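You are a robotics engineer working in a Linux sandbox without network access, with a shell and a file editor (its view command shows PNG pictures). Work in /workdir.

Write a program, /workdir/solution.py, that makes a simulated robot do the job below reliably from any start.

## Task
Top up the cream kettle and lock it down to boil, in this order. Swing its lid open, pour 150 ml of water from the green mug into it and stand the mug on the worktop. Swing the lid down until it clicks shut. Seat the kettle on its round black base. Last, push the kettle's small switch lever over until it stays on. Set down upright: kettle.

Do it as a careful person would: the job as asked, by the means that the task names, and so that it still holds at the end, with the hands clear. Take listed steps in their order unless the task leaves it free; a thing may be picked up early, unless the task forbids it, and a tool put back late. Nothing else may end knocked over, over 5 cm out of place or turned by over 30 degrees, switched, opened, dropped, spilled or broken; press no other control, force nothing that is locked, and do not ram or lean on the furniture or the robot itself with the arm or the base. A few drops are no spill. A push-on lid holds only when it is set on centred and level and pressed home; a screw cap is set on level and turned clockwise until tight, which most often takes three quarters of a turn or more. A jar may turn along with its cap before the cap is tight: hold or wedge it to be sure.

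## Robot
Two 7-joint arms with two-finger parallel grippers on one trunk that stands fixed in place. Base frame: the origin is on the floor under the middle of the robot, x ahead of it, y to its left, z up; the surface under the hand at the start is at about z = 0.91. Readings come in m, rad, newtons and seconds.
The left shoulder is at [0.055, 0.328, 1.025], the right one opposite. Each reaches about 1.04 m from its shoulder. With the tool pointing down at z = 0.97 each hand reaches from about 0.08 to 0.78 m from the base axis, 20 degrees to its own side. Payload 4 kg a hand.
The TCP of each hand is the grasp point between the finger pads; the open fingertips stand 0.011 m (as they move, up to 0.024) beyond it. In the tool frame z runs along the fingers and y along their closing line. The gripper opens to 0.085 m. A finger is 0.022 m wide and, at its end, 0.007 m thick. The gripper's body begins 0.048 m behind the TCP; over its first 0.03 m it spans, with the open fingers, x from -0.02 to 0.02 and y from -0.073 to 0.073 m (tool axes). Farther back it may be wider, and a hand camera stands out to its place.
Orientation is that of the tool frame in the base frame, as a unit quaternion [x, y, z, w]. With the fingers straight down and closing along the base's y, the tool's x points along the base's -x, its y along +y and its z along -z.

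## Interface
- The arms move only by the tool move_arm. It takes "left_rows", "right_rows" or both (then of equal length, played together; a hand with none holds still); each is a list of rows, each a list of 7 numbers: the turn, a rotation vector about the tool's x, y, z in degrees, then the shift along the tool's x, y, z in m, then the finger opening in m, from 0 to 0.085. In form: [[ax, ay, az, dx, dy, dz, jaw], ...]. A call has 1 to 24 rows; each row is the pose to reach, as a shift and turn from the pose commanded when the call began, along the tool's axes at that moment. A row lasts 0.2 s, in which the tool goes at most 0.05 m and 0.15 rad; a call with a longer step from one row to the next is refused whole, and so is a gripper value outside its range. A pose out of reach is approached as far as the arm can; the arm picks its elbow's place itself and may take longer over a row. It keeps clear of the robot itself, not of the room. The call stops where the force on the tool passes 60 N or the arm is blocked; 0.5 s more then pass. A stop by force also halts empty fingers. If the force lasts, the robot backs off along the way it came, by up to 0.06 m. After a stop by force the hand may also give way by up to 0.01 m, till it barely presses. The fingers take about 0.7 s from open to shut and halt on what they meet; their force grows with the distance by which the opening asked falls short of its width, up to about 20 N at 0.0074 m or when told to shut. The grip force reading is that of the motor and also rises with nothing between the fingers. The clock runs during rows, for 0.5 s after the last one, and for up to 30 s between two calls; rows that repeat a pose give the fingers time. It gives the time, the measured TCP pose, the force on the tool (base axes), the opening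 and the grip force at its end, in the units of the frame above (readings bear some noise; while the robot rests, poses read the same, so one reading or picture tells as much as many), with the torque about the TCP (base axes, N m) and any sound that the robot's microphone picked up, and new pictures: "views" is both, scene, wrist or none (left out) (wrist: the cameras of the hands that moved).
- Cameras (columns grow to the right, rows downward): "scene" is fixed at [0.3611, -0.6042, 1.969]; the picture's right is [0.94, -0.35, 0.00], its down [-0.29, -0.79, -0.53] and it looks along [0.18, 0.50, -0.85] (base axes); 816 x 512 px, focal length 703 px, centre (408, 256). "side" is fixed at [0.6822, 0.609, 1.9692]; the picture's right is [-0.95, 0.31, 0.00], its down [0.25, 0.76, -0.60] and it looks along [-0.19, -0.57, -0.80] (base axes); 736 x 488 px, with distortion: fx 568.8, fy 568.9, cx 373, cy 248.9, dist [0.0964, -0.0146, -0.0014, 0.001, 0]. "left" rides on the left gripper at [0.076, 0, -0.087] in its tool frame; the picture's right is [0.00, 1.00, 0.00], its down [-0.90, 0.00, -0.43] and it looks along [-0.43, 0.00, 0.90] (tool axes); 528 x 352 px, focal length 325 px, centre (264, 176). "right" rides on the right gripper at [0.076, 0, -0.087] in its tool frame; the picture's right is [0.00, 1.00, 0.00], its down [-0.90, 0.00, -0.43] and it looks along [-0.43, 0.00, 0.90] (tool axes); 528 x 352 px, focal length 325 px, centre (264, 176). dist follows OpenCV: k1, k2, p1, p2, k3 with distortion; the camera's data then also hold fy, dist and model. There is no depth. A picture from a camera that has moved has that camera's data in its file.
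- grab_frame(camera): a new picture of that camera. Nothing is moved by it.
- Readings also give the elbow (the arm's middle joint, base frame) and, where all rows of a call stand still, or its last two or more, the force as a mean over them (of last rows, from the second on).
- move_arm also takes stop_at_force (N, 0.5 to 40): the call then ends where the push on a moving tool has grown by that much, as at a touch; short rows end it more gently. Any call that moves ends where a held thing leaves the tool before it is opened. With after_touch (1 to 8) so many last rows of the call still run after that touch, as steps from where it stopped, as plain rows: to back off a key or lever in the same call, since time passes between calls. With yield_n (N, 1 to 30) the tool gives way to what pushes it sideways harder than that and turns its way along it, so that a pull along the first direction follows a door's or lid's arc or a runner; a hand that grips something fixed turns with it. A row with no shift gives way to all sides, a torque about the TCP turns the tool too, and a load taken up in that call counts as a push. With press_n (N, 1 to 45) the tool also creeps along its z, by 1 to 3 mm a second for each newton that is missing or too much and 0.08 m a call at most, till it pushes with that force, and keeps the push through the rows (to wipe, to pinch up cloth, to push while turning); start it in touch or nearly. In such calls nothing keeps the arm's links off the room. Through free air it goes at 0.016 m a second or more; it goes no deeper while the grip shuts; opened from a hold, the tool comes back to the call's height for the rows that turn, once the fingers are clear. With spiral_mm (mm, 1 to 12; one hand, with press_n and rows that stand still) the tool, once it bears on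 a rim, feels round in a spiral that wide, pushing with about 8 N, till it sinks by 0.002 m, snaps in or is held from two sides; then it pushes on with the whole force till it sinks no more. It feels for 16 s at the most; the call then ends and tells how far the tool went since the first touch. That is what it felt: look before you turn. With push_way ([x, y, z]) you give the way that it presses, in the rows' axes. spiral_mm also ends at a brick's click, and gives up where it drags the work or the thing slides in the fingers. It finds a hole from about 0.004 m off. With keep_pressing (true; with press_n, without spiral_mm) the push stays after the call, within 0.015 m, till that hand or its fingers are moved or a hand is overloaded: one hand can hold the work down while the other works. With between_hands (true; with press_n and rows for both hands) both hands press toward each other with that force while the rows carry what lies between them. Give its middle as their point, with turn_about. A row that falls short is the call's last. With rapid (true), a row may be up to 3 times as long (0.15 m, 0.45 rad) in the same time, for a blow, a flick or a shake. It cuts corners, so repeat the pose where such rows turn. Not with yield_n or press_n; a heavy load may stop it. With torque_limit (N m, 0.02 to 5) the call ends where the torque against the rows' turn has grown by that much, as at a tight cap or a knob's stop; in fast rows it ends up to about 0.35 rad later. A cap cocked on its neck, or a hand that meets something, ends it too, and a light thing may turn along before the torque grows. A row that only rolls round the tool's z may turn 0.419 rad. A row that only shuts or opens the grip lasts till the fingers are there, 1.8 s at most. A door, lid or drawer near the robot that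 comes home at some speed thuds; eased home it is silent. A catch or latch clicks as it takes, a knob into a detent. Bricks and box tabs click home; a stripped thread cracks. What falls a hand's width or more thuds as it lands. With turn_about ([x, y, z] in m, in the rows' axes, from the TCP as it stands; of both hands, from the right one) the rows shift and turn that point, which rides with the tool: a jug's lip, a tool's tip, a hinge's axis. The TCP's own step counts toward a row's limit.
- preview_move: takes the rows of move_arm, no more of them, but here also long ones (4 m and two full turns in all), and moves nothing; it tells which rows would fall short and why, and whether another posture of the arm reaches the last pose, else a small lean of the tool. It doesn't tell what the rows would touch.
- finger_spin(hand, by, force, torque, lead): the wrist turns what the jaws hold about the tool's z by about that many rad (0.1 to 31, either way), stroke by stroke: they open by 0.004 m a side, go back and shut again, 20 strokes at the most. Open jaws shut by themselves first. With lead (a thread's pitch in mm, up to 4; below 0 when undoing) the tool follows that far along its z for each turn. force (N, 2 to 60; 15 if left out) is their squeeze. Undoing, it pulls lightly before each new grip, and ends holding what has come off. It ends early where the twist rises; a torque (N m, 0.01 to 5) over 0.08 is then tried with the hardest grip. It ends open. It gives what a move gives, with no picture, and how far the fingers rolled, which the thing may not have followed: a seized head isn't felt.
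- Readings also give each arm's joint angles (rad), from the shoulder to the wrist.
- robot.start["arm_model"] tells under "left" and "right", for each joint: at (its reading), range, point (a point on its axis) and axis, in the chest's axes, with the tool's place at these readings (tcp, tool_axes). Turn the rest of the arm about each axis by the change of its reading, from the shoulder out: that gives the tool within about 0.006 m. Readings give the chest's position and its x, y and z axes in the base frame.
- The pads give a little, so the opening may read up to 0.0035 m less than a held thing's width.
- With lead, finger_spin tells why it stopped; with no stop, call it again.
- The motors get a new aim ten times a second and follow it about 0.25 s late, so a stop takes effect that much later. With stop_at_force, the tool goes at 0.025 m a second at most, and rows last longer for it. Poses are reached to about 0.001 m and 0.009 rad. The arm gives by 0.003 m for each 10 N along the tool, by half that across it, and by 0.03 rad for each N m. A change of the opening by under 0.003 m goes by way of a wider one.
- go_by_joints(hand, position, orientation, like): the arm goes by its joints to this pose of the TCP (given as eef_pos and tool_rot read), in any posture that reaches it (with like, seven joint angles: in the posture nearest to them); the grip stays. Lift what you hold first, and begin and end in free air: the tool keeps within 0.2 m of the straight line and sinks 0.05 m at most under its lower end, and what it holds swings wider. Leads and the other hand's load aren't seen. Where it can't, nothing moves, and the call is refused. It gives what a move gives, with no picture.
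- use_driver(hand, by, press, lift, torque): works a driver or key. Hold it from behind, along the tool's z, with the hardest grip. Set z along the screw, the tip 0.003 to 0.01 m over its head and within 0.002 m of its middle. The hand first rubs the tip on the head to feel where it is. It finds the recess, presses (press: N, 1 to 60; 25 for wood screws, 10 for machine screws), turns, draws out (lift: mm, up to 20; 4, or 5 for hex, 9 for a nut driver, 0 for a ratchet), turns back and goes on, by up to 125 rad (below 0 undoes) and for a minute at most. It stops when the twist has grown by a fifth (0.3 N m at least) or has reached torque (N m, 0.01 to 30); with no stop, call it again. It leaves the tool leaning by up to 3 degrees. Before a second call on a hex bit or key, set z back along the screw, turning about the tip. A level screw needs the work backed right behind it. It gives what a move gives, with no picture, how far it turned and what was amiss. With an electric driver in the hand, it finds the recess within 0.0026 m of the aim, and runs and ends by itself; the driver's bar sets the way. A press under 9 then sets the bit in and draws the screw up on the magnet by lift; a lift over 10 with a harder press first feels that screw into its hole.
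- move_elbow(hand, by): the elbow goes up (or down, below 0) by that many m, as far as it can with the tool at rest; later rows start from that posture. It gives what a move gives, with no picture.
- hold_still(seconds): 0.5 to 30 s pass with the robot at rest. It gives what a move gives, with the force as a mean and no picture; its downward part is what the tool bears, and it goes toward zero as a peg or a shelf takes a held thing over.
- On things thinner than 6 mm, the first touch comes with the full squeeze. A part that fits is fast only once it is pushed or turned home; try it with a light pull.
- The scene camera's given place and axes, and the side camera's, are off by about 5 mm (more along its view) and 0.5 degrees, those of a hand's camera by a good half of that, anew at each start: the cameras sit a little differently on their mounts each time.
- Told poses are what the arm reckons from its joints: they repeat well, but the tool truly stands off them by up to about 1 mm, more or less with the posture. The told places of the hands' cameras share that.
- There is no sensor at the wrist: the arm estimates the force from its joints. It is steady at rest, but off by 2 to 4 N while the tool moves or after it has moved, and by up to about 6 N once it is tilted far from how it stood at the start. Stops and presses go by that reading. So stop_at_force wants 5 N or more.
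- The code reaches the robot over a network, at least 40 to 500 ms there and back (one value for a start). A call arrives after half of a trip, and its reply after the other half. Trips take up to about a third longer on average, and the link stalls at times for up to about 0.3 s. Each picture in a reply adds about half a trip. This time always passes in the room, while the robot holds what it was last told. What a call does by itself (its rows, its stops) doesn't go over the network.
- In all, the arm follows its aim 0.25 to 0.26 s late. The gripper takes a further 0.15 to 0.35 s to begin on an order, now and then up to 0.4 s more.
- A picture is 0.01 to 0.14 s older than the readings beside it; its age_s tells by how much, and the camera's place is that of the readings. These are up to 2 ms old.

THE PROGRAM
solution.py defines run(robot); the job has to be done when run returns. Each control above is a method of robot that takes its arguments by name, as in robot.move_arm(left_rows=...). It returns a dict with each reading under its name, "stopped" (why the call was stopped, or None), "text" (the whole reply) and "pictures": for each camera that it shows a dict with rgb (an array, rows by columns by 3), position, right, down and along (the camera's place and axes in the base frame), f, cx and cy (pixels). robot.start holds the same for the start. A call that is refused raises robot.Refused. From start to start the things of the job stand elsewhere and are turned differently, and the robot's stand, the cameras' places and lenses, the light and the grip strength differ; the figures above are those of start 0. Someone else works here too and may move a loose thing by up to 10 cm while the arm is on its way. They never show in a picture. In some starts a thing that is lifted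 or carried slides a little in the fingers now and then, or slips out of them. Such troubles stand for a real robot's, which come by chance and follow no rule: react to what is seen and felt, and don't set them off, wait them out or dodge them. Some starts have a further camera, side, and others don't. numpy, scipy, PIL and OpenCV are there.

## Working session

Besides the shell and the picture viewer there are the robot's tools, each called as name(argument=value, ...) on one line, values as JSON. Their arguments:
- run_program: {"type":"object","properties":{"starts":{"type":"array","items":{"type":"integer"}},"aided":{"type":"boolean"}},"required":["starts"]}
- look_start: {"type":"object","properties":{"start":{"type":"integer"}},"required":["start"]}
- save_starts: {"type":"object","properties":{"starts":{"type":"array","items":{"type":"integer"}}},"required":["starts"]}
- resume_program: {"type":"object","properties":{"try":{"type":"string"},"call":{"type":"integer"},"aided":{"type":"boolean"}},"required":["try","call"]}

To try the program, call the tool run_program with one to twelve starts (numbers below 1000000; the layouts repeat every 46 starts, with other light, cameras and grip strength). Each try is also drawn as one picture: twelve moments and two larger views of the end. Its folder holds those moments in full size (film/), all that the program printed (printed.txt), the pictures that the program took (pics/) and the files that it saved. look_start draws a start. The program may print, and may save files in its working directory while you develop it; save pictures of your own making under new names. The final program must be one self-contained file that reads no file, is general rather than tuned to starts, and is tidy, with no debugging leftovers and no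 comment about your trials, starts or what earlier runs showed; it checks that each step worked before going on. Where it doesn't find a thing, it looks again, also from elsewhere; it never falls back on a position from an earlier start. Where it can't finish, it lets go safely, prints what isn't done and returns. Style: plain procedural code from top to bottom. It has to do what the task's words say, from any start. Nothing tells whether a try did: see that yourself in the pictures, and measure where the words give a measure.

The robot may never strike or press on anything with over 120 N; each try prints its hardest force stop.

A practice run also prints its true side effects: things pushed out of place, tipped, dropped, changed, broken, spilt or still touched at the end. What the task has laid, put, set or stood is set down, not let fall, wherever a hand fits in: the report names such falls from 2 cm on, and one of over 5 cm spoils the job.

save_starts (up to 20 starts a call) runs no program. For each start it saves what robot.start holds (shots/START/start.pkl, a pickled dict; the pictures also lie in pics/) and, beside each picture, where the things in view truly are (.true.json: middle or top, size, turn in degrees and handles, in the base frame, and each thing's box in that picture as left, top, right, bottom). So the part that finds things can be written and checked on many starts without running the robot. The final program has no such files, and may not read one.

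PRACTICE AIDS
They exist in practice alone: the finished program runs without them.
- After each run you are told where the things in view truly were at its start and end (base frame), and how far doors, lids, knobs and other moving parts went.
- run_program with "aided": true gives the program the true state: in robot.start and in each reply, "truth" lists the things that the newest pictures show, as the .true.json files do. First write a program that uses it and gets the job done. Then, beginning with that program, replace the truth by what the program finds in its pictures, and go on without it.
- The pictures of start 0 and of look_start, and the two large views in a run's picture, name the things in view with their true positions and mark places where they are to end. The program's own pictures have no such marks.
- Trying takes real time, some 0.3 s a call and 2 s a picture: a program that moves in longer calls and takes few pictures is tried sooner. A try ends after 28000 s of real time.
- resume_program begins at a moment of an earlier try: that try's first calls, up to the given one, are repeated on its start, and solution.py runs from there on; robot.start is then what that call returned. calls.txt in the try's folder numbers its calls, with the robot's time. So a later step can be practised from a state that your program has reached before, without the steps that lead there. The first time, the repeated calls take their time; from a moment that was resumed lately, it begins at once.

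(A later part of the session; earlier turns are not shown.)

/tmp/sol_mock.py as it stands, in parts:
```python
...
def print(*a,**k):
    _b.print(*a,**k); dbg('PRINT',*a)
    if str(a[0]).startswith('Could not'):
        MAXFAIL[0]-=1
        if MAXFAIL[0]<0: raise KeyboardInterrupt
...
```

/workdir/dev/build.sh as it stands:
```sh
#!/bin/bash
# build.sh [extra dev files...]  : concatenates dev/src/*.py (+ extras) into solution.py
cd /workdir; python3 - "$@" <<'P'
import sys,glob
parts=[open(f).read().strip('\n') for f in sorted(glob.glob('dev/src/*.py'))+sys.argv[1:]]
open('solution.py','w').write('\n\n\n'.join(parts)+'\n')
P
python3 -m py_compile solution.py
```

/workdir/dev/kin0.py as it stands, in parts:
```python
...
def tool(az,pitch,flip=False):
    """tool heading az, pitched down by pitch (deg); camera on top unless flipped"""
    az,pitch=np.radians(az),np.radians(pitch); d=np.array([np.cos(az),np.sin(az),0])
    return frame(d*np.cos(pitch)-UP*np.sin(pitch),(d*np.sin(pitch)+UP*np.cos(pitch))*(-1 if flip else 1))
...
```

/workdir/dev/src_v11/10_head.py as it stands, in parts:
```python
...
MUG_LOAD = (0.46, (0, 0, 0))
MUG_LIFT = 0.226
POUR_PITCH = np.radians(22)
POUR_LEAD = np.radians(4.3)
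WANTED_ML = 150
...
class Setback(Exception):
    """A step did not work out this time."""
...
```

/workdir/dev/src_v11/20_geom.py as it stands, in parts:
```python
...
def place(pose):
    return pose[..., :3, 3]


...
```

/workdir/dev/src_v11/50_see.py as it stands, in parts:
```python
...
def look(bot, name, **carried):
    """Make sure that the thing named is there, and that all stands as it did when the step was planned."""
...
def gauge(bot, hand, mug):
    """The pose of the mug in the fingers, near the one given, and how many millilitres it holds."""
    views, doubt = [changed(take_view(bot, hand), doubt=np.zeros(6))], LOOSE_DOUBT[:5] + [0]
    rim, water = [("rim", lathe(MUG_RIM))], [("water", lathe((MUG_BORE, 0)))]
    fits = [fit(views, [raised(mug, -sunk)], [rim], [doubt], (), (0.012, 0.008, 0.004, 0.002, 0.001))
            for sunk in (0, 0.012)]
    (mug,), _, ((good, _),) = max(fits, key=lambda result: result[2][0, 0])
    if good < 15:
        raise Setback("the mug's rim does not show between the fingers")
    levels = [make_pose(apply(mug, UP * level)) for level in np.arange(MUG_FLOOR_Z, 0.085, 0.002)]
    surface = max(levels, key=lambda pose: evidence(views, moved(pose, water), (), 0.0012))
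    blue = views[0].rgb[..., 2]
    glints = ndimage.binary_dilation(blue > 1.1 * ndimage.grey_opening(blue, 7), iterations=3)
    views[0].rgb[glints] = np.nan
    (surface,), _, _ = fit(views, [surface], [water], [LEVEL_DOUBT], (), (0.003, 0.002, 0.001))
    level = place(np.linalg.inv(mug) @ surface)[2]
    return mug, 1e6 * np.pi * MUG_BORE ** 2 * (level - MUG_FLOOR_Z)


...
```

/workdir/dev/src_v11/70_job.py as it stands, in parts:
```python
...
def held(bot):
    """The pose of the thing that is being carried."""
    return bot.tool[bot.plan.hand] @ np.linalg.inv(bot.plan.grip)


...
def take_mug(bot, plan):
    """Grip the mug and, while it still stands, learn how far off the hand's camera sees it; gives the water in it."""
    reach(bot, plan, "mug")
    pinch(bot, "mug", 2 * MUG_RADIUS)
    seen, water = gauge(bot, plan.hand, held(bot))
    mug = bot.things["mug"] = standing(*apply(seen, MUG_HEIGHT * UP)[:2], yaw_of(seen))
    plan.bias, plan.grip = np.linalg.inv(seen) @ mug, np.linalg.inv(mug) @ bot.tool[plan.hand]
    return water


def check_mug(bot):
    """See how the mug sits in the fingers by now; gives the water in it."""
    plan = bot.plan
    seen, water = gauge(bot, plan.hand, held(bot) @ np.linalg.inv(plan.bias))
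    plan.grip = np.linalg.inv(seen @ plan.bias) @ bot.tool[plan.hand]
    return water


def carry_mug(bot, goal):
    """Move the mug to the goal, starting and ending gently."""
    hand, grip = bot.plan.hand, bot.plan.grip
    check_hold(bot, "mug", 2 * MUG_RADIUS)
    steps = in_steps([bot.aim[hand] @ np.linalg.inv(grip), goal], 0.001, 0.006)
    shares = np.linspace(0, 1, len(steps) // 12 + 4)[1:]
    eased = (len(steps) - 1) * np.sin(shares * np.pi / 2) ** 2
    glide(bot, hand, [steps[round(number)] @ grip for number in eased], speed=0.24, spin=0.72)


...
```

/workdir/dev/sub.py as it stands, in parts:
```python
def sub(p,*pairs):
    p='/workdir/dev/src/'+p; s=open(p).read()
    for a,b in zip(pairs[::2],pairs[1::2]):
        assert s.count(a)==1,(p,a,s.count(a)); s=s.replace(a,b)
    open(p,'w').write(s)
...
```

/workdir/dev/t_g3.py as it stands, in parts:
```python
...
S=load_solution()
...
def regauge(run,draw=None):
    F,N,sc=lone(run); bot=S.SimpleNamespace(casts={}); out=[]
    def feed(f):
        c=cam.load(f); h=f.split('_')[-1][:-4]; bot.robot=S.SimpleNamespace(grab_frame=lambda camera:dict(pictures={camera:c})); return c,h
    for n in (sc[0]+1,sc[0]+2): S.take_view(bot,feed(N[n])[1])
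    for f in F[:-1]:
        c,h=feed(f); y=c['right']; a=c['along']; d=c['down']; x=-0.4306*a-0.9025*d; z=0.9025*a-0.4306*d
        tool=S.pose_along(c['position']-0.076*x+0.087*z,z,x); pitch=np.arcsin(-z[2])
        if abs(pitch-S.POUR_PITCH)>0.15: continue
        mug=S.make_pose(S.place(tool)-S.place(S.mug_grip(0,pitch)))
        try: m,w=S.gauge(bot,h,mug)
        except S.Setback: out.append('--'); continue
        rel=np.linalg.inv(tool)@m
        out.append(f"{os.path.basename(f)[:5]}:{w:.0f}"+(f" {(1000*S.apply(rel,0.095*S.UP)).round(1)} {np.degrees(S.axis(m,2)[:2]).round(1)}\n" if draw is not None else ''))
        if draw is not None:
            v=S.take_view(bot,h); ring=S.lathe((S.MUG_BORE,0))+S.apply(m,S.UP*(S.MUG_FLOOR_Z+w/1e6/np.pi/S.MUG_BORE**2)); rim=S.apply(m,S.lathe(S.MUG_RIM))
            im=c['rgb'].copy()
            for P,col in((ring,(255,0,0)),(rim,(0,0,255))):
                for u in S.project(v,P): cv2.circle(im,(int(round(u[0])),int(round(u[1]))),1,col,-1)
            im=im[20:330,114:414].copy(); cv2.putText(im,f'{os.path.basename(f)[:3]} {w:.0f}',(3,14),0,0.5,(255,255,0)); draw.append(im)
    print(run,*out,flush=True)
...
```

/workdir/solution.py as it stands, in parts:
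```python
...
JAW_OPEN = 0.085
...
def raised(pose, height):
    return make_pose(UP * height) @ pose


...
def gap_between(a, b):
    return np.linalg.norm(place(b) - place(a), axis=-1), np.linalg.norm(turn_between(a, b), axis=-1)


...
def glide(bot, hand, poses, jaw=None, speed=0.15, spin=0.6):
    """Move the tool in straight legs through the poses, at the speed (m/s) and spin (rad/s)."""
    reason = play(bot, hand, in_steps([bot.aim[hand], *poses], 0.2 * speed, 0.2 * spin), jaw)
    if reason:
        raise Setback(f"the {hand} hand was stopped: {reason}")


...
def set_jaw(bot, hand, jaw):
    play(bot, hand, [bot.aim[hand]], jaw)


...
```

View /tmp/a.png

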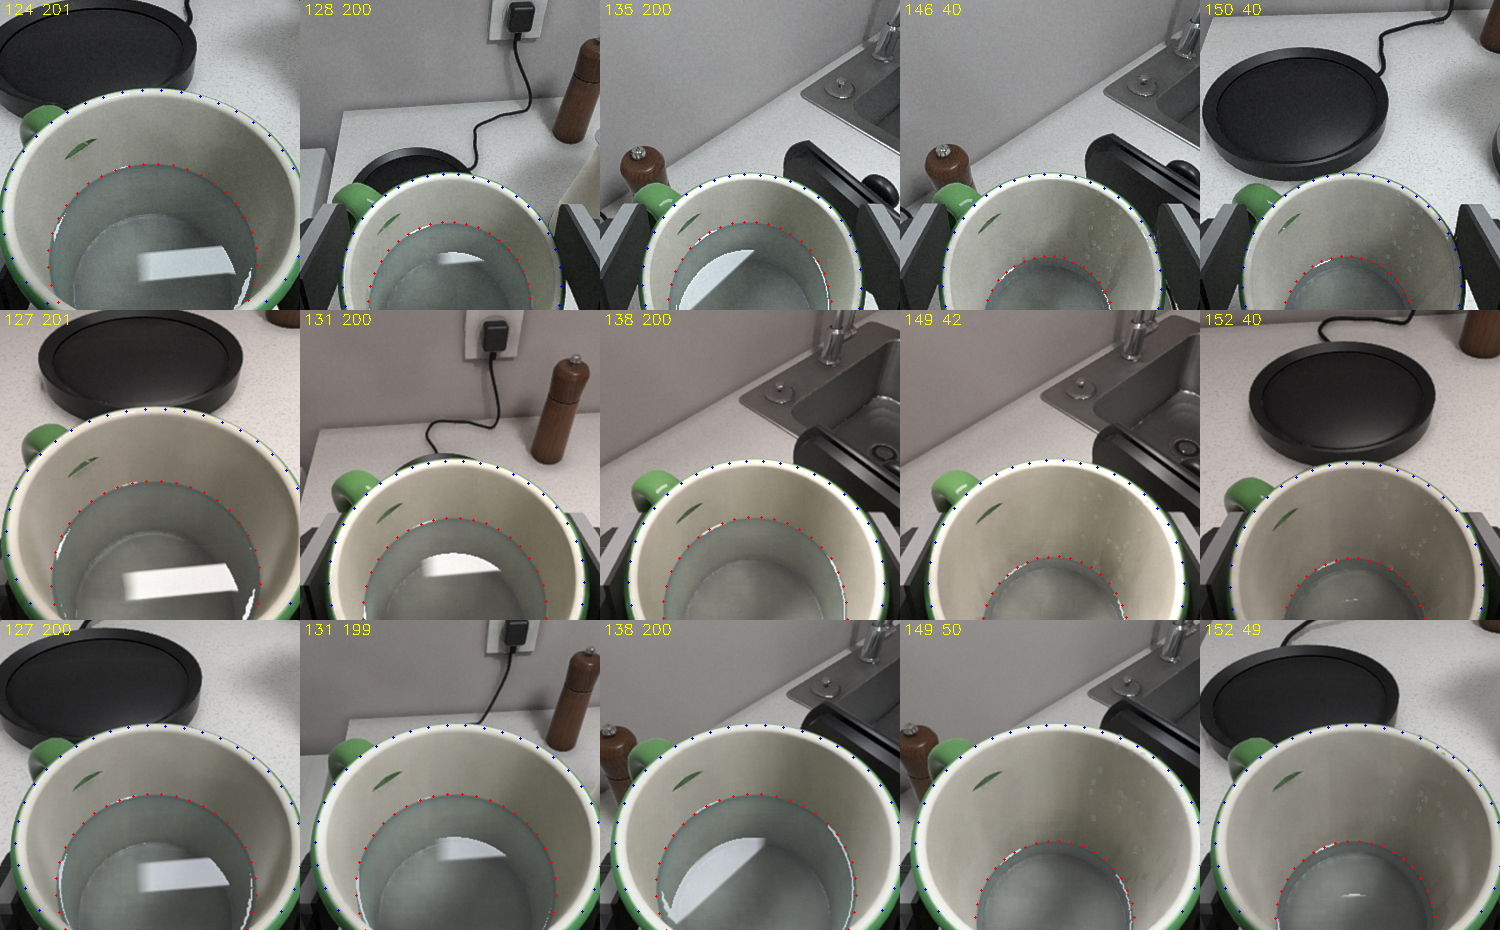

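```bash
cd /workdir/dev; python3 - <<'E'
import re
s=open('t_g3.py').read()
s=s.replace('''out.append(f"{os.path.basename(f)[:5]}:{w:.0f}"+''','''out.append(f"{w:.0f}@{1000*S.place(np.linalg.inv(rel))[2]:.0f}"+''')
open('t_g3.py','w').write(s)
E
python3 t_g3.py ../runs/04[0-4]_* ../runs/05[1-5]_* 2>&1 | sed 's/_start/ /' | awk '{lo=999;hi=0;for(i=3;i<=NF;i++){split($i,a,"@"); if(a[2]!=""){if(a[2]<lo)lo=a[2]; if(a[2]>hi)hi=a[2]}}; n++; if(hi-lo>2||NF!=7) print} END{print n}'
```

```text
040 306651 200@64 198@64 198@64 198@64 50@64 51@64
043 70198 201@61 201@61 201@61 200@61 49@61 50@61
043 89366 201@62 200@62 200@62 200@62 52@62 50@62
044 39 202@64 200@64 202@67 59@68 56@68
044 45 200@69 200@69 201@69 59@69
051 355567 201@66 200@66 200@66 50@66
051 433824 201@63 200@83 200@83 49@83 48@84
053 518685 201@72 200@93 202@93 62@93 51@93 42@94
053 542356 201@61 200@61 200@61 59@61 57@67
053 544231 201@64 201@65 199@70 50@70 52@70
055 225456 201@60 200@61 200@61 49@61 51@69
055 312441 200@69 200@69 200@69 51@70 51@80
055 317393 201@62 200@105 200@105 40@105 40@105
055 349546 201@64 200@87 200@86 42@86 40@88
89
```

```bash
cd /workdir/dev; for v in 4 6 8; do echo "== v$v"; awk '/^def pour\(/,/^# ---/' src_v$v/70_job.py | head -32; done; for r in 040_start306651 043_start70198 043_start89366; do echo == $r; cat ../runs/$r/printed.txt; grep -n -B3 -A8 -i "left the\|leaves\|slip" ../runs/$r/log.txt | cut -c1-150,200-400 | head -14; done
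```

```text
== v4
def pour(bot):
    plan, kettle = best_plan(bot, plan_pour), bot.things["kettle"]
    if plan.cost > 5.5 and rearrange(bot, move_before_filling(bot)):
        return
    water = take_mug(bot, plan)
    spot, bot.mugful = bot.things["mug"], bot.mugful or water
    try:
        carry_mug(bot, raised(spot, MUG_LIFT))
        for over_kettle in (False, True, True, True, False):
            pause(bot, 1.5)
            water = check_mug(bot)
            bot.poured = bot.mugful - water
            if bot.poured > WANTED_ML - SPARE_ML:
                break
            look(bot, "kettle", kettle, mug=held(bot))
            if not bot.lid:
                raise Setback("the lid does not stand open")
            carry_mug(bot, pouring_pose(bot.things["kettle"], plan.direction, plan.lip, 0))
            if over_kettle:
                tip_mug(bot, water, bot.mugful - WANTED_ML)
    finally:
        carry_mug(bot, raised(spot, MUG_LIFT))
        stand_mug(bot, spot)


# ---------------------------------------------------------------- the kettle
== v6
def pour(bot):
    plan = best_plan(bot, plan_pour)
    if plan.cost > 5.5 and rearrange(bot, move_before_filling(bot)):
        return
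    readings = [take_mug(bot, plan)]
    spot = bot.things["mug"]
    try:
        carry_mug(bot, raised(spot, MUG_LIFT))
        for over_kettle in (False, True, True, True, False):
            pause(bot, 1.5)
            readings.append(check_mug(bot))
            if bot.mugful:
                bot.poured = bot.mugful - readings[-1]
            if bot.poured > WANTED_ML - SPARE_ML:
                break
            look(bot, "kettle", mug=held(bot))
            if not bot.lid:
                raise Setback("the lid does not stand open")
            carry_mug(bot, pouring_pose(bot.things["kettle"], plan.direction, plan.lip, 0))
            if over_kettle:
                bot.mugful = bot.mugful or np.median(readings)
                tip_mug(bot, bot.mugful - bot.poured, bot.mugful - WANTED_ML)
    finally:
        carry_mug(bot, raised(spot, MUG_LIFT))
        stand_mug(bot, spot)


# ---------------------------------------------------------------- the kettle
== v8
def pour(bot):
    plan = best_plan(bot, plan_pour)
    if plan.cost > 5.5 and rearrange(bot, move_before_filling(bot)):
        return
    readings = [take_mug(bot, plan)]
    spot = bot.things["mug"]
    try:
        carry_mug(bot, raised(spot, MUG_LIFT))
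        for over_kettle in (False, True, True, True, False):
            pause(bot, 1.5)
            readings.append(check_mug(bot))
            if bot.mugful:
                bot.poured = bot.mugful - readings[-1]
            if bot.poured > WANTED_ML - SPARE_ML:
                break
            look(bot, "kettle", mug=held(bot))
            if not bot.lid:
                raise Setback("the lid does not stand open")
            carry_mug(bot, pouring_pose(bot.things["kettle"], plan.direction, plan.lip, 0))
            if over_kettle:
                bot.mugful = bot.mugful or np.median(readings)
                tip_mug(bot, bot.mugful - bot.poured, bot.mugful - WANTED_ML)
    finally:
        carry_mug(bot, raised(spot, MUG_LIFT))
        stand_mug(bot, spot)


# ---------------------------------------------------------------- the kettle
== 040_start306651
Could not pour the water: the mug is not between the fingers
Done, with 148 ml poured.
64-  #96 232.5 (610) mo feel<reach r [0.4385, 0.0436, 0.9706] F [0.1, 1.3, -3.2] T [0.05, -0.32, 0.03] w 0.0853 0.1 q [1.39, 0.77, 0.08, 1.66, 1.16, 1
65-  #97 234.5 (614) mo set_jaw<pinch r [0.4386, 0.044, 0.971] F [0.06, 1.8, -1.55] T [0.11, -0.13, -0.15] w 0.0778 43.6 q [1.39, 0.77, 0.08, 1.66, 1.
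66-    GAUGE 200.1 ml [-0.8 -2.  -2.7] [-0.4 -0.1  0. ]
67:  #99 238.0 (633) mo carry_mug<pour r [0.4386, 0.0435, 1.094] F [1.6, 0.6, -0.3] T [0.1, -0.1, -0.14] w 0.0 35.5 q [1.39, 0.58, 0.08, 1.55, 1.13, 1eld thing left the tool; the commanded pose is now the measured one
68-PRINT Could not pour the water: the mug is not between the fingers
69-  #100 239.8 (643) mo set_jaw<let_go r [0.4381, 0.044, 1.0932] F [3.51, 1.16, -1.2] T [0.03, -0.16, -0.34] w 0.085 0.1 q [1.39, 0.58, 0.08, 1.55, 1
70-  #101 242.3 (647) mo let_go<stand_back r [0.3615, 0.0756, 1.187] F [0.4, -0.1, -1.3] T [0.13, -0.25, 0.09] w 0.085 0.2 q [1.52, 0.53, 0.05, 1.31, 
71-  #102 248.2 (660) go swing<rest r [0.4302, -0.4289, 1.3012] F [0.5, 2.2, -0.3] T [-0.08, 0.04, -0.09] w 0.085 0.0 dq 0.05 q [0.92, -0.3, 0.76, 1.3
72-  #103 253.2 (669) go swing<rest r [0.4069, -0.4401, 1.3411] F [4.6, 0.2, -1.9] T [0.3, 0.07, 0.49] w 0.085 0.1 dq 0.05 q [1.26, -0.73, 1.35, 1.28,
73-  #104 254.4 (671) ho pause<rest r [0.4069, -0.44, 1.3411] F [4.3, 0.42, -1.87] T [0.3, 0.05, 0.4] w 0.085 0.1 q [1.26, -0.73, 1.35, 1.28, -0.38, 1
74-    SEE kit 0.329,0.332 | mug 0.424,0.043 y-1 | mil 0.849,-0.056 | ket 0.540,-0.146 y-97 | bas 0.816,0.235 lid 82 None 0.3s
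75-BEGIN take_mug right 3.8
== 043_start70198
no side
inject open the lid kettle
Could not open the lid: the kettle is not where it was
inject pour the water mug
Could not pour the water: the mug is not where it was
inject pour the water kettle
Could not pour the water: the kettle is not where it was
Could not pour the water: the mug is not between the fingers
inject seat the kettle kettle
Could not seat the kettle: the kettle is not where it was
inject seat the kettle base
Could not seat the kettle: the base is not where it was
Done, with 151 ml poured.
99-  #122 381.8 (904) mo feel<reach r [0.5115, 0.2025, 0.9704] F [-2.7, 1.0, -0.8] T [-0.27, -0.54, -0.26] w 0.0851 0.2 q [1.32, 0.88, 0.09, 1.41, 1.4
100-  #123 384.1 (910) mo set_jaw<pinch r [0.5112, 0.2023, 0.9716] F [-2.35, 0.77, 0.25] T [-0.31, -0.56, -0.47] w 0.0776 40.9 q [1.32, 0.88, 0.09, 1.
101-    GAUGE 200.7 ml [-0.   2.7 -0.3] [-0.1 -0.1 -0. ]
102:  #125 387.8 (930) mo carry_mug<pour r [0.5119, 0.202, 1.0671] F [-1.6, -1.0, 1.5] T [0.1, -0.21, 0.12] w 0.0 23.5 q [1.31, 0.74, 0.06, 1.34, 1.32e held thing left the tool; the commanded pose is now the measured one
103-PRINT Could not pour the water: the mug is not between the fingers
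104-  #126 390.0 (934) mo set_jaw<let_go r [0.5114, 0.2019, 1.0645] F [-3.1, 1.33, 0.29] T [-0.04, -0.41, -0.16] w 0.0851 0.1 q [1.31, 0.74, 0.06, 1.3
105-  #127 392.7 (940) mo let_go<stand_back r [0.4281, 0.2033, 1.1583] F [-1.2, 0.5, 0.5] T [-0.07, -0.3, -0.14] w 0.0851 0.0 q [1.43, 0.61, 0.02, 1.2
106-  #128 402.6 (960) go swing<rest r [0.4072, -0.44, 1.342] F [-3.5, 3.8, 2.5] T [-0.39, -0.36, -0.25] w 0.0851 0.0 dq 0.04 q [1.26, -0.72, 1.35, 1.
107-  #129 404.1 (964) ho pause<rest r [0.4072, -0.44, 1.3419] F [-3.17, 3.68, 2.95] T [-0.48, -0.34, -0.27] w 0.0851 0.0 q [1.26, -0.72, 1.35, 1.28, 
108-    SEE kit 0.330,0.282 | mil 0.848,-0.109 | bas 0.771,0.144 | mug 0.506,0.204 y53 | ket 0.533,-0.145 y-79 lid 82 None 0.9s
109-BEGIN take_mug right 3.2
110-  #133 408.3 (976) mo set_jaw<begin r [0.4072, -0.44, 1.3419] F [-2.72, 4.1, 3.01] T [-0.49, -0.31, -0.24] w 0.0851 0.0 q [1.26, -0.72, 1.35, 1.28
== 043_start89366
no side
inject open the lid kettle
Could not open the lid: the kettle is not where it was
inject pour the water mug
Could not pour the water: the mug is not where it was
inject pour the water kettle
Could not pour the water: the kettle is not where it was
Could not pour the water: the mug is not between the fingers
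inject seat the kettle kettle
Could not seat the kettle: the kettle is not where it was
inject seat the kettle base
Could not seat the kettle: the base is not where it was
Done, with 148 ml poured.
84-  #102 200.2 (519) mo feel<reach r [0.5297, 0.1794, 0.9702] F [-2.3, 3.3, -1.3] T [0.37, -0.6, -0.33] w 0.0851 0.1 q [1.29, 0.93, 0.08, 1.3, 1.3, 1
85-  #103 202.1 (523) mo set_jaw<pinch r [0.5297, 0.1801, 0.9709] F [-1.58, 3.89, -1.28] T [0.35, -0.77, -0.64] w 0.0781 33.6 q [1.29, 0.92, 0.09, 1.3
86-    GAUGE 200.6 ml [ 0.5 -1.1 -0.5] [ 0.2 -0.2 -0. ]
87:  #105 205.2 (533) mo carry_mug<pour r [0.5297, 0.1797, 1.0824] F [0.1, 2.9, -0.7] T [0.42, -0.54, -0.44] w 0.0 27.1 q [1.26, 0.78, 0.04, 1.2, 1.25 held thing left the tool; the commanded pose is now the measured one
88-PRINT Could not pour the water: the mug is not between the fingers
89-  #106 206.9 (536) mo set_jaw<let_go r [0.5297, 0.1804, 1.0793] F [1.49, 2.12, 0.55] T [0.43, -0.21, -0.29] w 0.0847 0.1 q [1.26, 0.78, 0.04, 1.2, 
90-  #107 209.3 (541) mo let_go<stand_back r [0.4477, 0.1934, 1.1738] F [0.9, 2.1, -1.7] T [0.41, -0.53, -0.27] w 0.0847 0.1 q [1.4, 0.69, 0.02, 1.07,
91-  #108 218.5 (558) go swing<rest r [0.4071, -0.4396, 1.3415] F [-0.5, 4.9, 0.0] T [0.17, -0.41, -0.56] w 0.0847 0.1 dq 0.03 q [1.26, -0.72, 1.36, 1
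92-  #109 219.7 (561) ho pause<rest r [0.4071, -0.4395, 1.3416] F [-0.82, 4.65, 0.09] T [0.16, -0.42, -0.57] w 0.0847 0.1 q [1.26, -0.72, 1.36, 1.28, 
93-    SEE kit 0.330,0.286 | mil 0.849,-0.108 | bas 0.752,0.095 | mug 0.527,0.184 y40 | ket 0.485,-0.308 y-75 lid 82 None 0.9s
94-BEGIN take_mug right 3.1
95-  #113 221.9 (567) mo set_jaw<begin r [0.4071, -0.4395, 1.3416] F [-1.04, 4.85, -0.25] T [0.16, -0.46, -0.6] w 0.0847 0.0 q [1.26, -0.72, 1.36, 1.2
```

```bash
cd /workdir/dev; grep -n "carry_mug<pour\|pinch" ../runs/051_start433824/log.txt | cut -c1-170; python3 t_g3.py 053_start518685 051_start433824; grep -n -A12 "^10[0-9] " ../runs/055_start317393/calls.txt | head -30 | tr '\n' ';'
```

```text
17:  #22 62.5 (146) mo set_jaw<pinch r [0.8107, -0.3365, 1.0899] F [0.25, 1.64, 1.46] T [-0.1, 0.16, -0.31] w 0.0248 36.6 q [-0.09, 0.61, -0.02, 1.1, -0.22, 0.74, 1.72]
33:  #43 106.2 (249) mo set_jaw<pinch r [0.5465, -0.1442, 1.1469] F [-0.28, -0.64, 0.53] T [-0.02, 0.04, 0.08] w 0.0237 37.3 q [0.12, 0.29, -0.04, 1.29, -0.38, 1.31, 1.04
50:  #65 146.4 (338) mo set_jaw<pinch r [0.4448, -0.0314, 0.9709] F [1.18, 0.28, 1.03] T [0.2, 0.4, -0.26] w 0.0781 36.8 q [1.35, 0.58, 0.09, 2.17, -1.59, -1.11, 0.43]
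52:  #67 151.3 (352) mo carry_mug<pour r [0.4444, -0.0315, 1.1965] F [1.1, 0.7, -6.7] T [0.04, 0.11, -0.3] w 0.0788 36.5 q [1.32, 0.15, 0.04, 1.84, -1.87, -1.27, 1.22]
56:  #73 157.8 (377) mo carry_mug<pour r [0.5524, -0.1227, 1.2172] F [1.6, 1.9, -3.7] T [0.03, 0.27, -0.64] w 0.0788 36.5 q [1.03, 0.7, 0.3, 0.93, -2.17, -1.85, 1.41]
60:  #79 161.6 (392) mo carry_mug<pour r [0.5505, -0.1275, 1.2177] F [1.5, 1.8, -3.2] T [0.15, 0.28, -0.57] w 0.0788 36.3 q [1.03, 0.68, 0.29, 0.95, -2.17, -1.84, 1.4]
66:  #85 178.1 (771) mo carry_mug<pour r [0.4477, -0.0313, 1.2175] F [1.2, 0.9, -2.4] T [0.15, 0.51, -0.44] w 0.0788 36.4 q [1.3, 0.13, 0.03, 1.78, -1.9, -1.29, 1.31]
86:  #110 223.6 (895) mo set_jaw<pinch r [0.5096, -0.2291, 1.1933] F [0.51, 0.49, 0.97] T [-0.39, 0.02, 0.16] w 0.0237 36.7 q [-1.04, 0.5, -1.05, 1.48, -0.62, 1.32, 1.0]
053_start518685 201@72 [22.7 -0.6 -6.2] [-0.4 -0.3]
 200@93 [ 1.4 -0.9 -1.1] [-0.2 -0.1]
 202@93 [ 1.6 -1.  -1.3] [ 0.4 -0.2]
 62@93 [ 1.6 -1.  -0.7] [-1.1  0.8]
 51@93 [ 1.7 -0.9 -0.8] [-0.4  0.1]
 42@94 [ 1.2 -0.8 -0.9] [-1.2 -0.1]

051_start433824 201@63 [ 30.5   0.1 -10.7] [ 0.1 -0.2]
 200@83 [11.  -0.  -4.5] [ 0.  -0.3]
 200@83 [11.  -0.1 -4.6] [-0.1 -0.1]
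 49@83 [11.1 -0.1 -4.5] [ 0.  -0.6]
 48@84 [ 9.9  0.  -4.4] [ 0.4 -0.9]

100:100 177.4 s grab_frame;101:101 181.6 s move_arm;102:102 183.2 s move_arm;103:103 183.3 s grab_frame;104:104 188.2 s move_arm;105:105 190.3 s hold_still;106:106 190.3 s grab_frame;107:107 190.5 s grab_frame;108:108 190.6 s grab_frame;109:109 190.8 s grab_frame;110-110 190.9 s grab_frame;111-111 196.1 s move_arm;112-112 198.2 s hold_still;113-113 198.3 s grab_frame;114-114 198.4 s grab_frame;115-115 198.6 s grab_frame;116-116 198.7 s grab_frame;117-117 198.8 s grab_frame;118-118 200.2 s move_arm;119-119 203.2 s move_arm;120-120 208.7 s move_arm;121-121 210.8 s move_arm;
```

View /tmp/a.png

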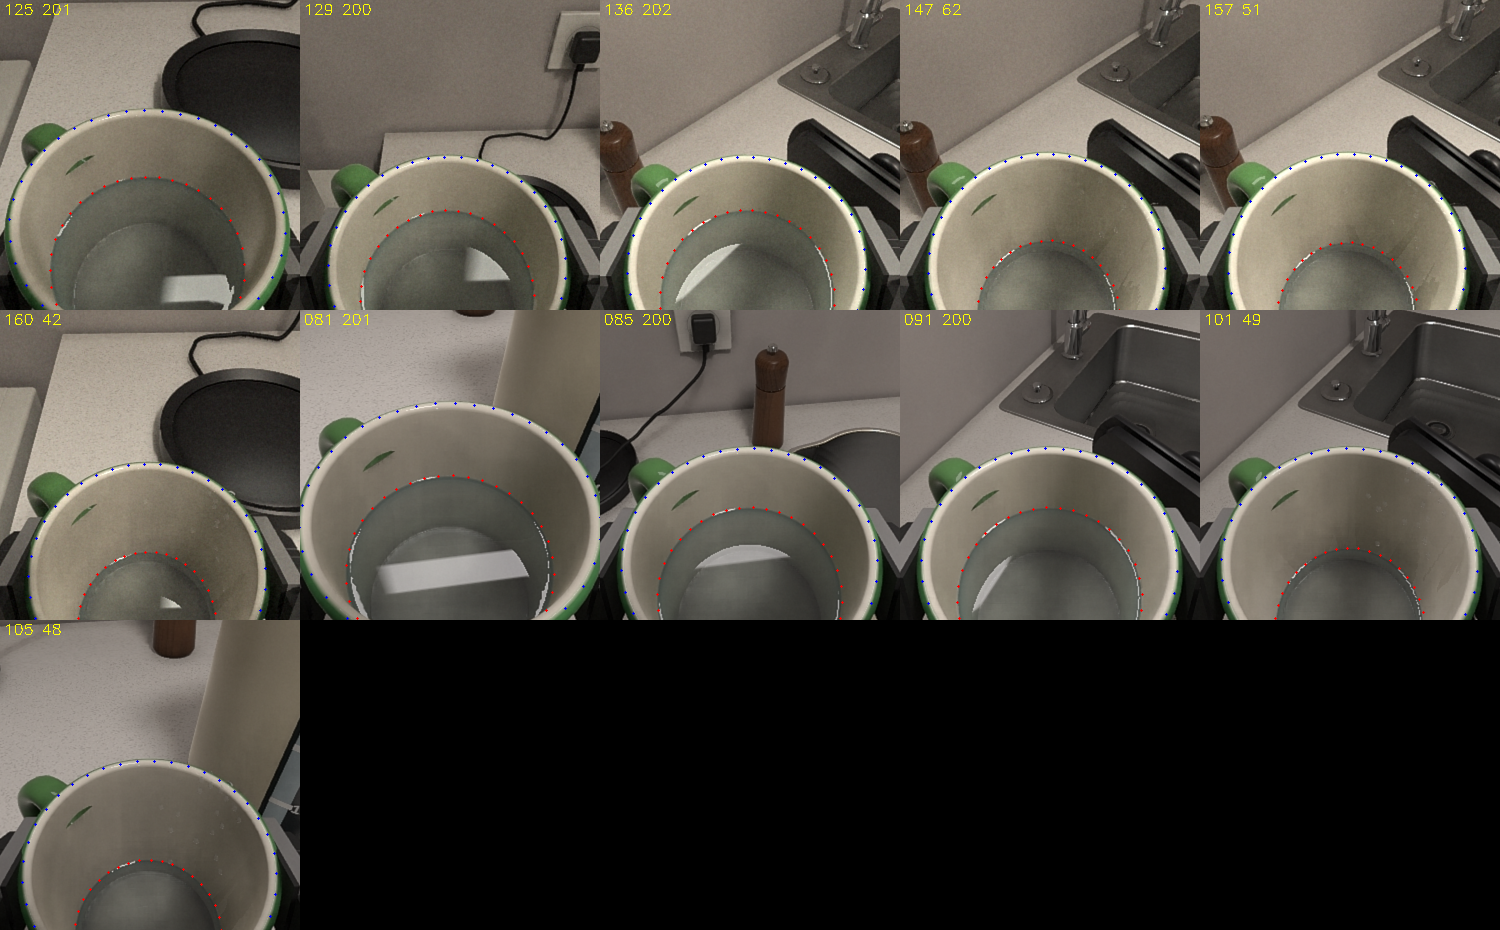

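```bash
cd /workdir/dev; python3 t_g3.py ../runs/04[0-4]_* ../runs/05[1-5]_* > /tmp/g_old.txt 2>&1; PYTHONPATH=. python3 - <<'E'
from sub import *
sub('10_head.py','MUG_LIFT = 0.226\n','MUG_LIFT = 0.226\nMUG_PLAY = 0.014\n')
sub('50_see.py','for sunk in (0, 0.012)]','for sunk in (0, 0.012, 0.03)]')
sub('70_job.py','''    plan.bias, plan.grip = np.linalg.inv(seen) @ mug, np.linalg.inv(mug) @ bot.tool[plan.hand]
''','''    plan.bias = np.linalg.inv(seen) @ mug
    plan.grip = plan.first_grip = np.linalg.inv(mug) @ bot.tool[plan.hand]
''','''def carry_mug(bot, goal):''','''def check_slide(bot):
    """A mug that has slid far is held too poorly to go on with; it is stood down and gripped anew."""
    if gap_between(bot.plan.first_grip, bot.plan.grip)[0] > MUG_PLAY:
        raise Setback("the mug has slid in the fingers")


def carry_mug(bot, goal):''','''        check_mug(bot)
        carry_mug(bot, raised(plan.goal, plan.lift))''','''        check_mug(bot)
        check_slide(bot)
        carry_mug(bot, raised(plan.goal, plan.lift))''','''                break
            look(bot, "kettle", mug=held(bot))''','''                break
            check_slide(bot)
            look(bot, "kettle", mug=held(bot))''')
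E
./build.sh; diff solution_v11.py ../solution.py; python3 t_g3.py ../runs/04[0-4]_* ../runs/05[1-5]_* > /tmp/g_new.txt 2>&1; python3 - <<'E'
import re,numpy as np
for a,b in zip(open('/tmp/g_old.txt'),open('/tmp/g_new.txt')):
    A,B=(np.array(re.findall(r'(\d+)@(\d+)',x),int) for x in(a,b))
    if A.shape!=B.shape or np.abs(A-B).max()>2: print(a,b)
E
```

```text
52a53
> MUG_PLAY = 0.014
957c958
<             for sunk in (0, 0.012)]
---
>             for sunk in (0, 0.012, 0.03)]
1376c1377,1378
<     plan.bias, plan.grip = np.linalg.inv(seen) @ mug, np.linalg.inv(mug) @ bot.tool[plan.hand]
---
>     plan.bias = np.linalg.inv(seen) @ mug
>     plan.grip = plan.first_grip = np.linalg.inv(mug) @ bot.tool[plan.hand]
1387a1390,1395
> def check_slide(bot):
>     """A mug that has slid far is held too poorly to go on with; it is stood down and gripped anew."""
>     if gap_between(bot.plan.first_grip, bot.plan.grip)[0] > MUG_PLAY:
>         raise Setback("the mug has slid in the fingers")
> 
> 
1414a1423
>         check_slide(bot)
1453a1463
>             check_slide(bot)
055_start317393 201@62 200@105 200@105 40@105 40@105
 055_start317393 201@62 200@105 200@105 37@105 40@105

055_start349546 201@64 200@87 200@86 42@86 40@88
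 055_start349546 201@64 200@87 200@86 39@87 40@88
```

```bash
cd /workdir/dev; sed 's/if abs(pitch-S.POUR_PITCH)>0.15: continue/if abs(pitch-S.POUR_PITCH)<0.15: continue/' t_g3.py > t_g4.py; python3 t_g4.py ../runs/04[0-4]_* ../runs/05[1-5]_* 2>&1 | sed 's/_start/ /' | awk 'NF>2{m=0;for(i=3;i<=NF;i+=3){split($i,a,"@");split($(i+1),b,"@");split($(i+2),c,"@"); d=b[2]-a[2]; e=c[2]-a[2]; if(d*d>9||e*e>9)m=1}; n++; if(m) print} END{print n}'
```

```text
040 102224 48@77 52@77
040 153337 199@72 199@72
040 204428 201@77 201@77
040 255548 47@77 47@77
040 306651 47@77 49@77
040 357758 200@79 202@79 266@73 59@73
040 408877 199@75 201@75
040 51131 198@77 197@77 49@80 34@79
68
```

run_program(starts=[317393,349546,518685])

```text
start 317393: the program ran to its end; ended at 377 s after 229 calls; force stops 0; side effects: none; picture: runs/056_start317393/film.png
truly, at the start (base frame, m): kettle lid middle [0.541, -0.306, 1.109], turned to -0.0 degrees (shut 0.0, open 82.0); mug middle [0.417, 0.103, 0.957], turned -32.0 degrees; kettle middle [0.516, -0.319, 1.008], turned -152.0 degrees; left kitchen unit worktop top [0.538, -0.097, 0.91], turned -90.0 degrees; kettle base top [0.631, 0.156, 0.927], turned 44.0 degrees; kettle switch middle [0.45, -0.245, 0.932], turned to -0.0 degrees (shut 0.0, open 14.0); microwave power dial middle [0.36, 0.427, 1.044], turned to 180.0 degrees (shut 0.0, open 180.0); kettle base middle [0.631, 0.156, 0.921], turned -136.0 degrees; microwave timer dial middle [0.36, 0.427, 0.947], turned to 0.0 degrees (shut 0.0, open 300.0); microwave plug middle [0.822, 0.45, 1.22], turned -90.0 degrees; kettle base cord middle [0.778, 0.006, 0.942]; kettle base plug middle [0.838, -0.02, 1.08], turned -90.0 degrees; microwave cord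 middle [0.788, 0.504, 0.949]
truly, at the end (base frame, m): kettle lid middle [0.635, 0.153, 1.125], turned to -0.0 degrees (shut 0.0, open 82.0); mug middle [0.434, 0.137, 0.957], turned 36.0 degrees; kettle middle [0.648, 0.129, 1.024], turned -60.0 degrees; left kitchen unit worktop top [0.538, -0.097, 0.91], turned -90.0 degrees; kettle switch middle [0.577, 0.061, 0.939], turned to 14.0 degrees (shut 0.0, open 14.0); microwave power dial middle [0.36, 0.427, 1.044], turned to 180.0 degrees (shut 0.0, open 180.0); microwave timer dial middle [0.36, 0.427, 0.947], turned to 0.0 degrees (shut 0.0, open 300.0); microwave door middle [0.388, 0.656, 0.991], turned to 0.0 degrees (shut 0.0, open 100.0); microwave plug middle [0.822, 0.45, 1.22], turned -90.0 degrees
truly, parts that move: kettle lid turns from 0 (shut) to 82 (open) degrees: -0 at the start, -0 to 82 on the way, -0 at the end; kettle switch turns from 0 (shut) to 14 (open) degrees: -0 at the start, -0 to 14 on the way, 14 at the end; microwave power dial turns from 0 (shut) to 180 (open) degrees: 180 at the start, 180 to 180 on the way, 180 at the end; microwave timer dial turns from 0 (shut) to 300 (open) degrees: 0 at the start, 0 to 0 on the way, 0 at the end; microwave door turns from 0 (shut) to 100 (open) degrees: 0 at the start, 0 to 0 on the way, 0 at the end
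Done, with 151 ml poured.

start 349546: the program ran to its end; ended at 435 s after 230 calls; force stops 0; side effects: none; picture: runs/056_start349546/film.png
truly, at the start (base frame, m): kettle lid middle [0.588, -0.193, 1.109], turned to -0.0 degrees (shut 0.0, open 82.0); mug middle [0.486, 0.067, 0.957], turned 144.0 degrees; kettle middle [0.571, -0.215, 1.008], turned -127.0 degrees; left kitchen unit worktop top [0.638, 0.003, 0.91], turned -90.0 degrees; kettle base top [0.755, 0.17, 0.927], turned 107.0 degrees; kettle switch middle [0.479, -0.177, 0.932], turned to -0.0 degrees (shut 0.0, open 14.0); microwave power dial middle [0.46, 0.527, 1.044], turned to 180.0 degrees (shut 0.0, open 180.0); microwave timer dial middle [0.46, 0.527, 0.947], turned to 0.0 degrees (shut 0.0, open 300.0)
truly, at the end (base frame, m): kettle lid middle [0.757, 0.168, 1.125], turned to -0.0 degrees (shut 0.0, open 82.0); mug middle [0.544, 0.193, 0.957], turned 41.0 degrees; kettle middle [0.761, 0.141, 1.024], turned -81.0 degrees; left kitchen unit worktop top [0.638, 0.003, 0.91], turned -90.0 degrees; kettle switch middle [0.671, 0.102, 0.939], turned to 14.0 degrees (shut 0.0, open 14.0); microwave power dial middle [0.46, 0.527, 1.044], turned to 180.0 degrees (shut 0.0, open 180.0); microwave timer dial middle [0.46, 0.527, 0.947], turned to 0.0 degrees (shut 0.0, open 300.0)
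truly, parts that move: kettle lid turns from 0 (shut) to 82 (open) degrees: -0 at the start, -0 to 82 on the way, -0 at the end; kettle switch turns from 0 (shut) to 14 (open) degrees: -0 at the start, -0 to 14 on the way, 14 at the end; microwave power dial turns from 0 (shut) to 180 (open) degrees: 180 at the start, 180 to 180 on the way, 180 at the end; microwave timer dial turns from 0 (shut) to 300 (open) degrees: 0 at the start, 0 to 0 on the way, 0 at the end
Done, with 152 ml poured.

start 518685: the program ran to its end; ended at 438 s after 232 calls; force stops 0; side effects: none; picture: runs/056_start518685/film.png
truly, at the start (base frame, m): kettle lid middle [0.391, -0.35, 1.109], turned to -0.0 degrees (shut 0.0, open 82.0); mug middle [0.397, 0.095, 0.957], turned 20.0 degrees; kettle middle [0.407, -0.327, 1.008], turned 56.0 degrees; left kitchen unit worktop top [0.538, -0.097, 0.91], turned -90.0 degrees; kettle base top [0.638, 0.074, 0.927], turned 126.0 degrees; kettle switch middle [0.5, -0.362, 0.932], turned to -0.0 degrees (shut 0.0, open 14.0); microwave power dial middle [0.36, 0.427, 1.044], turned to 180.0 degrees (shut 0.0, open 180.0); microwave timer dial middle [0.36, 0.427, 0.947], turned to 0.0 degrees (shut 0.0, open 300.0); kettle base middle [0.638, 0.074, 0.921], turned -54.0 degrees; kettle base cord middle [0.805, 0.047, 0.94]; kettle base plug middle [0.838, -0.02, 1.08], turned -90.0 degrees; microwave cord middle [0.788, 0.504, 0.949]
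truly, at the end (base frame, m): kettle lid middle [0.64, 0.074, 1.125], turned to -0.0 degrees (shut 0.0, open 82.0); mug middle [0.492, 0.194, 0.957], turned 46.0 degrees; kettle middle [0.644, 0.046, 1.024], turned -80.0 degrees; left kitchen unit worktop top [0.538, -0.097, 0.91], turned -90.0 degrees; kettle switch middle [0.554, 0.007, 0.939], turned to 14.0 degrees (shut 0.0, open 14.0); microwave power dial middle [0.36, 0.427, 1.044], turned to 180.0 degrees (shut 0.0, open 180.0); microwave timer dial middle [0.36, 0.427, 0.947], turned to 0.0 degrees (shut 0.0, open 300.0); microwave door middle [0.388, 0.656, 0.991], turned to 0.0 degrees (shut 0.0, open 100.0)
truly, parts that move: kettle lid turns from 0 (shut) to 82 (open) degrees: -0 at the start, -0 to 82 on the way, -0 at the end; kettle switch turns from 0 (shut) to 14 (open) degrees: -0 at the start, -0 to 14 on the way, 14 at the end; microwave power dial turns from 0 (shut) to 180 (open) degrees: 180 at the start, 180 to 180 on the way, 180 at the end; microwave timer dial turns from 0 (shut) to 300 (open) degrees: 0 at the start, 0 to 0 on the way, 0 at the end; microwave door turns from 0 (shut) to 100 (open) degrees: 0 at the start, 0 to 0 on the way, 0 at the end
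Done, with 147 ml poured.
```

```bash
cd /workdir/dev; cp ../solution.py solution_v12.py; cp -r src src_v12; cat > /tmp/low.py <<'E'
# development only: the first pouring grip ends up 30 mm higher on the mug than the program believes
_take,_once=take_mug,[]
def take_mug(bot,plan):
    w=_take(bot,plan)
    if hasattr(plan,'lip') and not _once:
        _once.append(1); set_jaw(bot,plan.hand,JAW_OPEN); glide(bot,plan.hand,[raised(bot.aim[plan.hand],0.03)],speed=0.03); set_jaw(bot,plan.hand,0); print('test: grip raised')
    return w
E
./build.sh /tmp/low.py
```

```text
(no output)
```

run_program(starts=[544231])

```text
start 544231: the program ran to its end; ended at 338 s after 215 calls; force stops 0; side effects: none; picture: runs/057_start544231/film.png
truly, at the start (base frame, m): kettle lid middle [0.557, -0.23, 1.109], turned to -0.0 degrees (shut 0.0, open 82.0); mug middle [0.605, 0.014, 0.957], turned -23.0 degrees; kettle middle [0.533, -0.244, 1.008], turned -149.0 degrees; left kitchen unit worktop top [0.588, -0.047, 0.91], turned -90.0 degrees; kettle base top [0.497, 0.208, 0.927], turned 80.0 degrees; kettle switch middle [0.463, -0.174, 0.932], turned to -0.0 degrees (shut 0.0, open 14.0); microwave power dial middle [0.41, 0.477, 1.044], turned to 180.0 degrees (shut 0.0, open 180.0); microwave timer dial middle [0.41, 0.477, 0.947], turned to 0.0 degrees (shut 0.0, open 300.0); kettle base middle [0.497, 0.208, 0.921], turned -100.0 degrees; microwave door middle [0.438, 0.706, 0.991], turned to 0.0 degrees (shut 0.0, open 100.0)
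truly, at the end (base frame, m): kettle lid middle [0.5, 0.206, 1.125], turned to -0.0 degrees (shut 0.0, open 82.0); mug middle [0.609, 0.016, 0.957], turned -25.0 degrees; kettle middle [0.505, 0.178, 1.024], turned -80.0 degrees; left kitchen unit worktop top [0.588, -0.047, 0.91], turned -90.0 degrees; kettle switch middle [0.414, 0.139, 0.939], turned to 14.0 degrees (shut 0.0, open 14.0); microwave power dial middle [0.41, 0.477, 1.044], turned to 180.0 degrees (shut 0.0, open 180.0); microwave timer dial middle [0.41, 0.477, 0.947], turned to 0.0 degrees (shut 0.0, open 300.0); microwave door middle [0.438, 0.706, 0.991], turned to 0.0 degrees (shut 0.0, open 100.0)
truly, parts that move: kettle lid turns from 0 (shut) to 82 (open) degrees: -0 at the start, -0 to 82 on the way, -0 at the end; kettle switch turns from 0 (shut) to 14 (open) degrees: -0 at the start, -0 to 14 on the way, 14 at the end; microwave power dial turns from 0 (shut) to 180 (open) degrees: 180 at the start, 180 to 180 on the way, 180 at the end; microwave timer dial turns from 0 (shut) to 300 (open) degrees: 0 at the start, 0 to 0 on the way, 0 at the end; microwave door turns from 0 (shut) to 100 (open) degrees: 0 at the start, 0 to 0 on the way, 0 at the end
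test: grip raised
Could not pour the water: the mug has slid in the fingers
Done, with 149 ml poured.
```

```bash
cd /workdir/dev; ./build.sh; cmp ../solution.py solution_v12.py && echo clean
```

```text
clean
```

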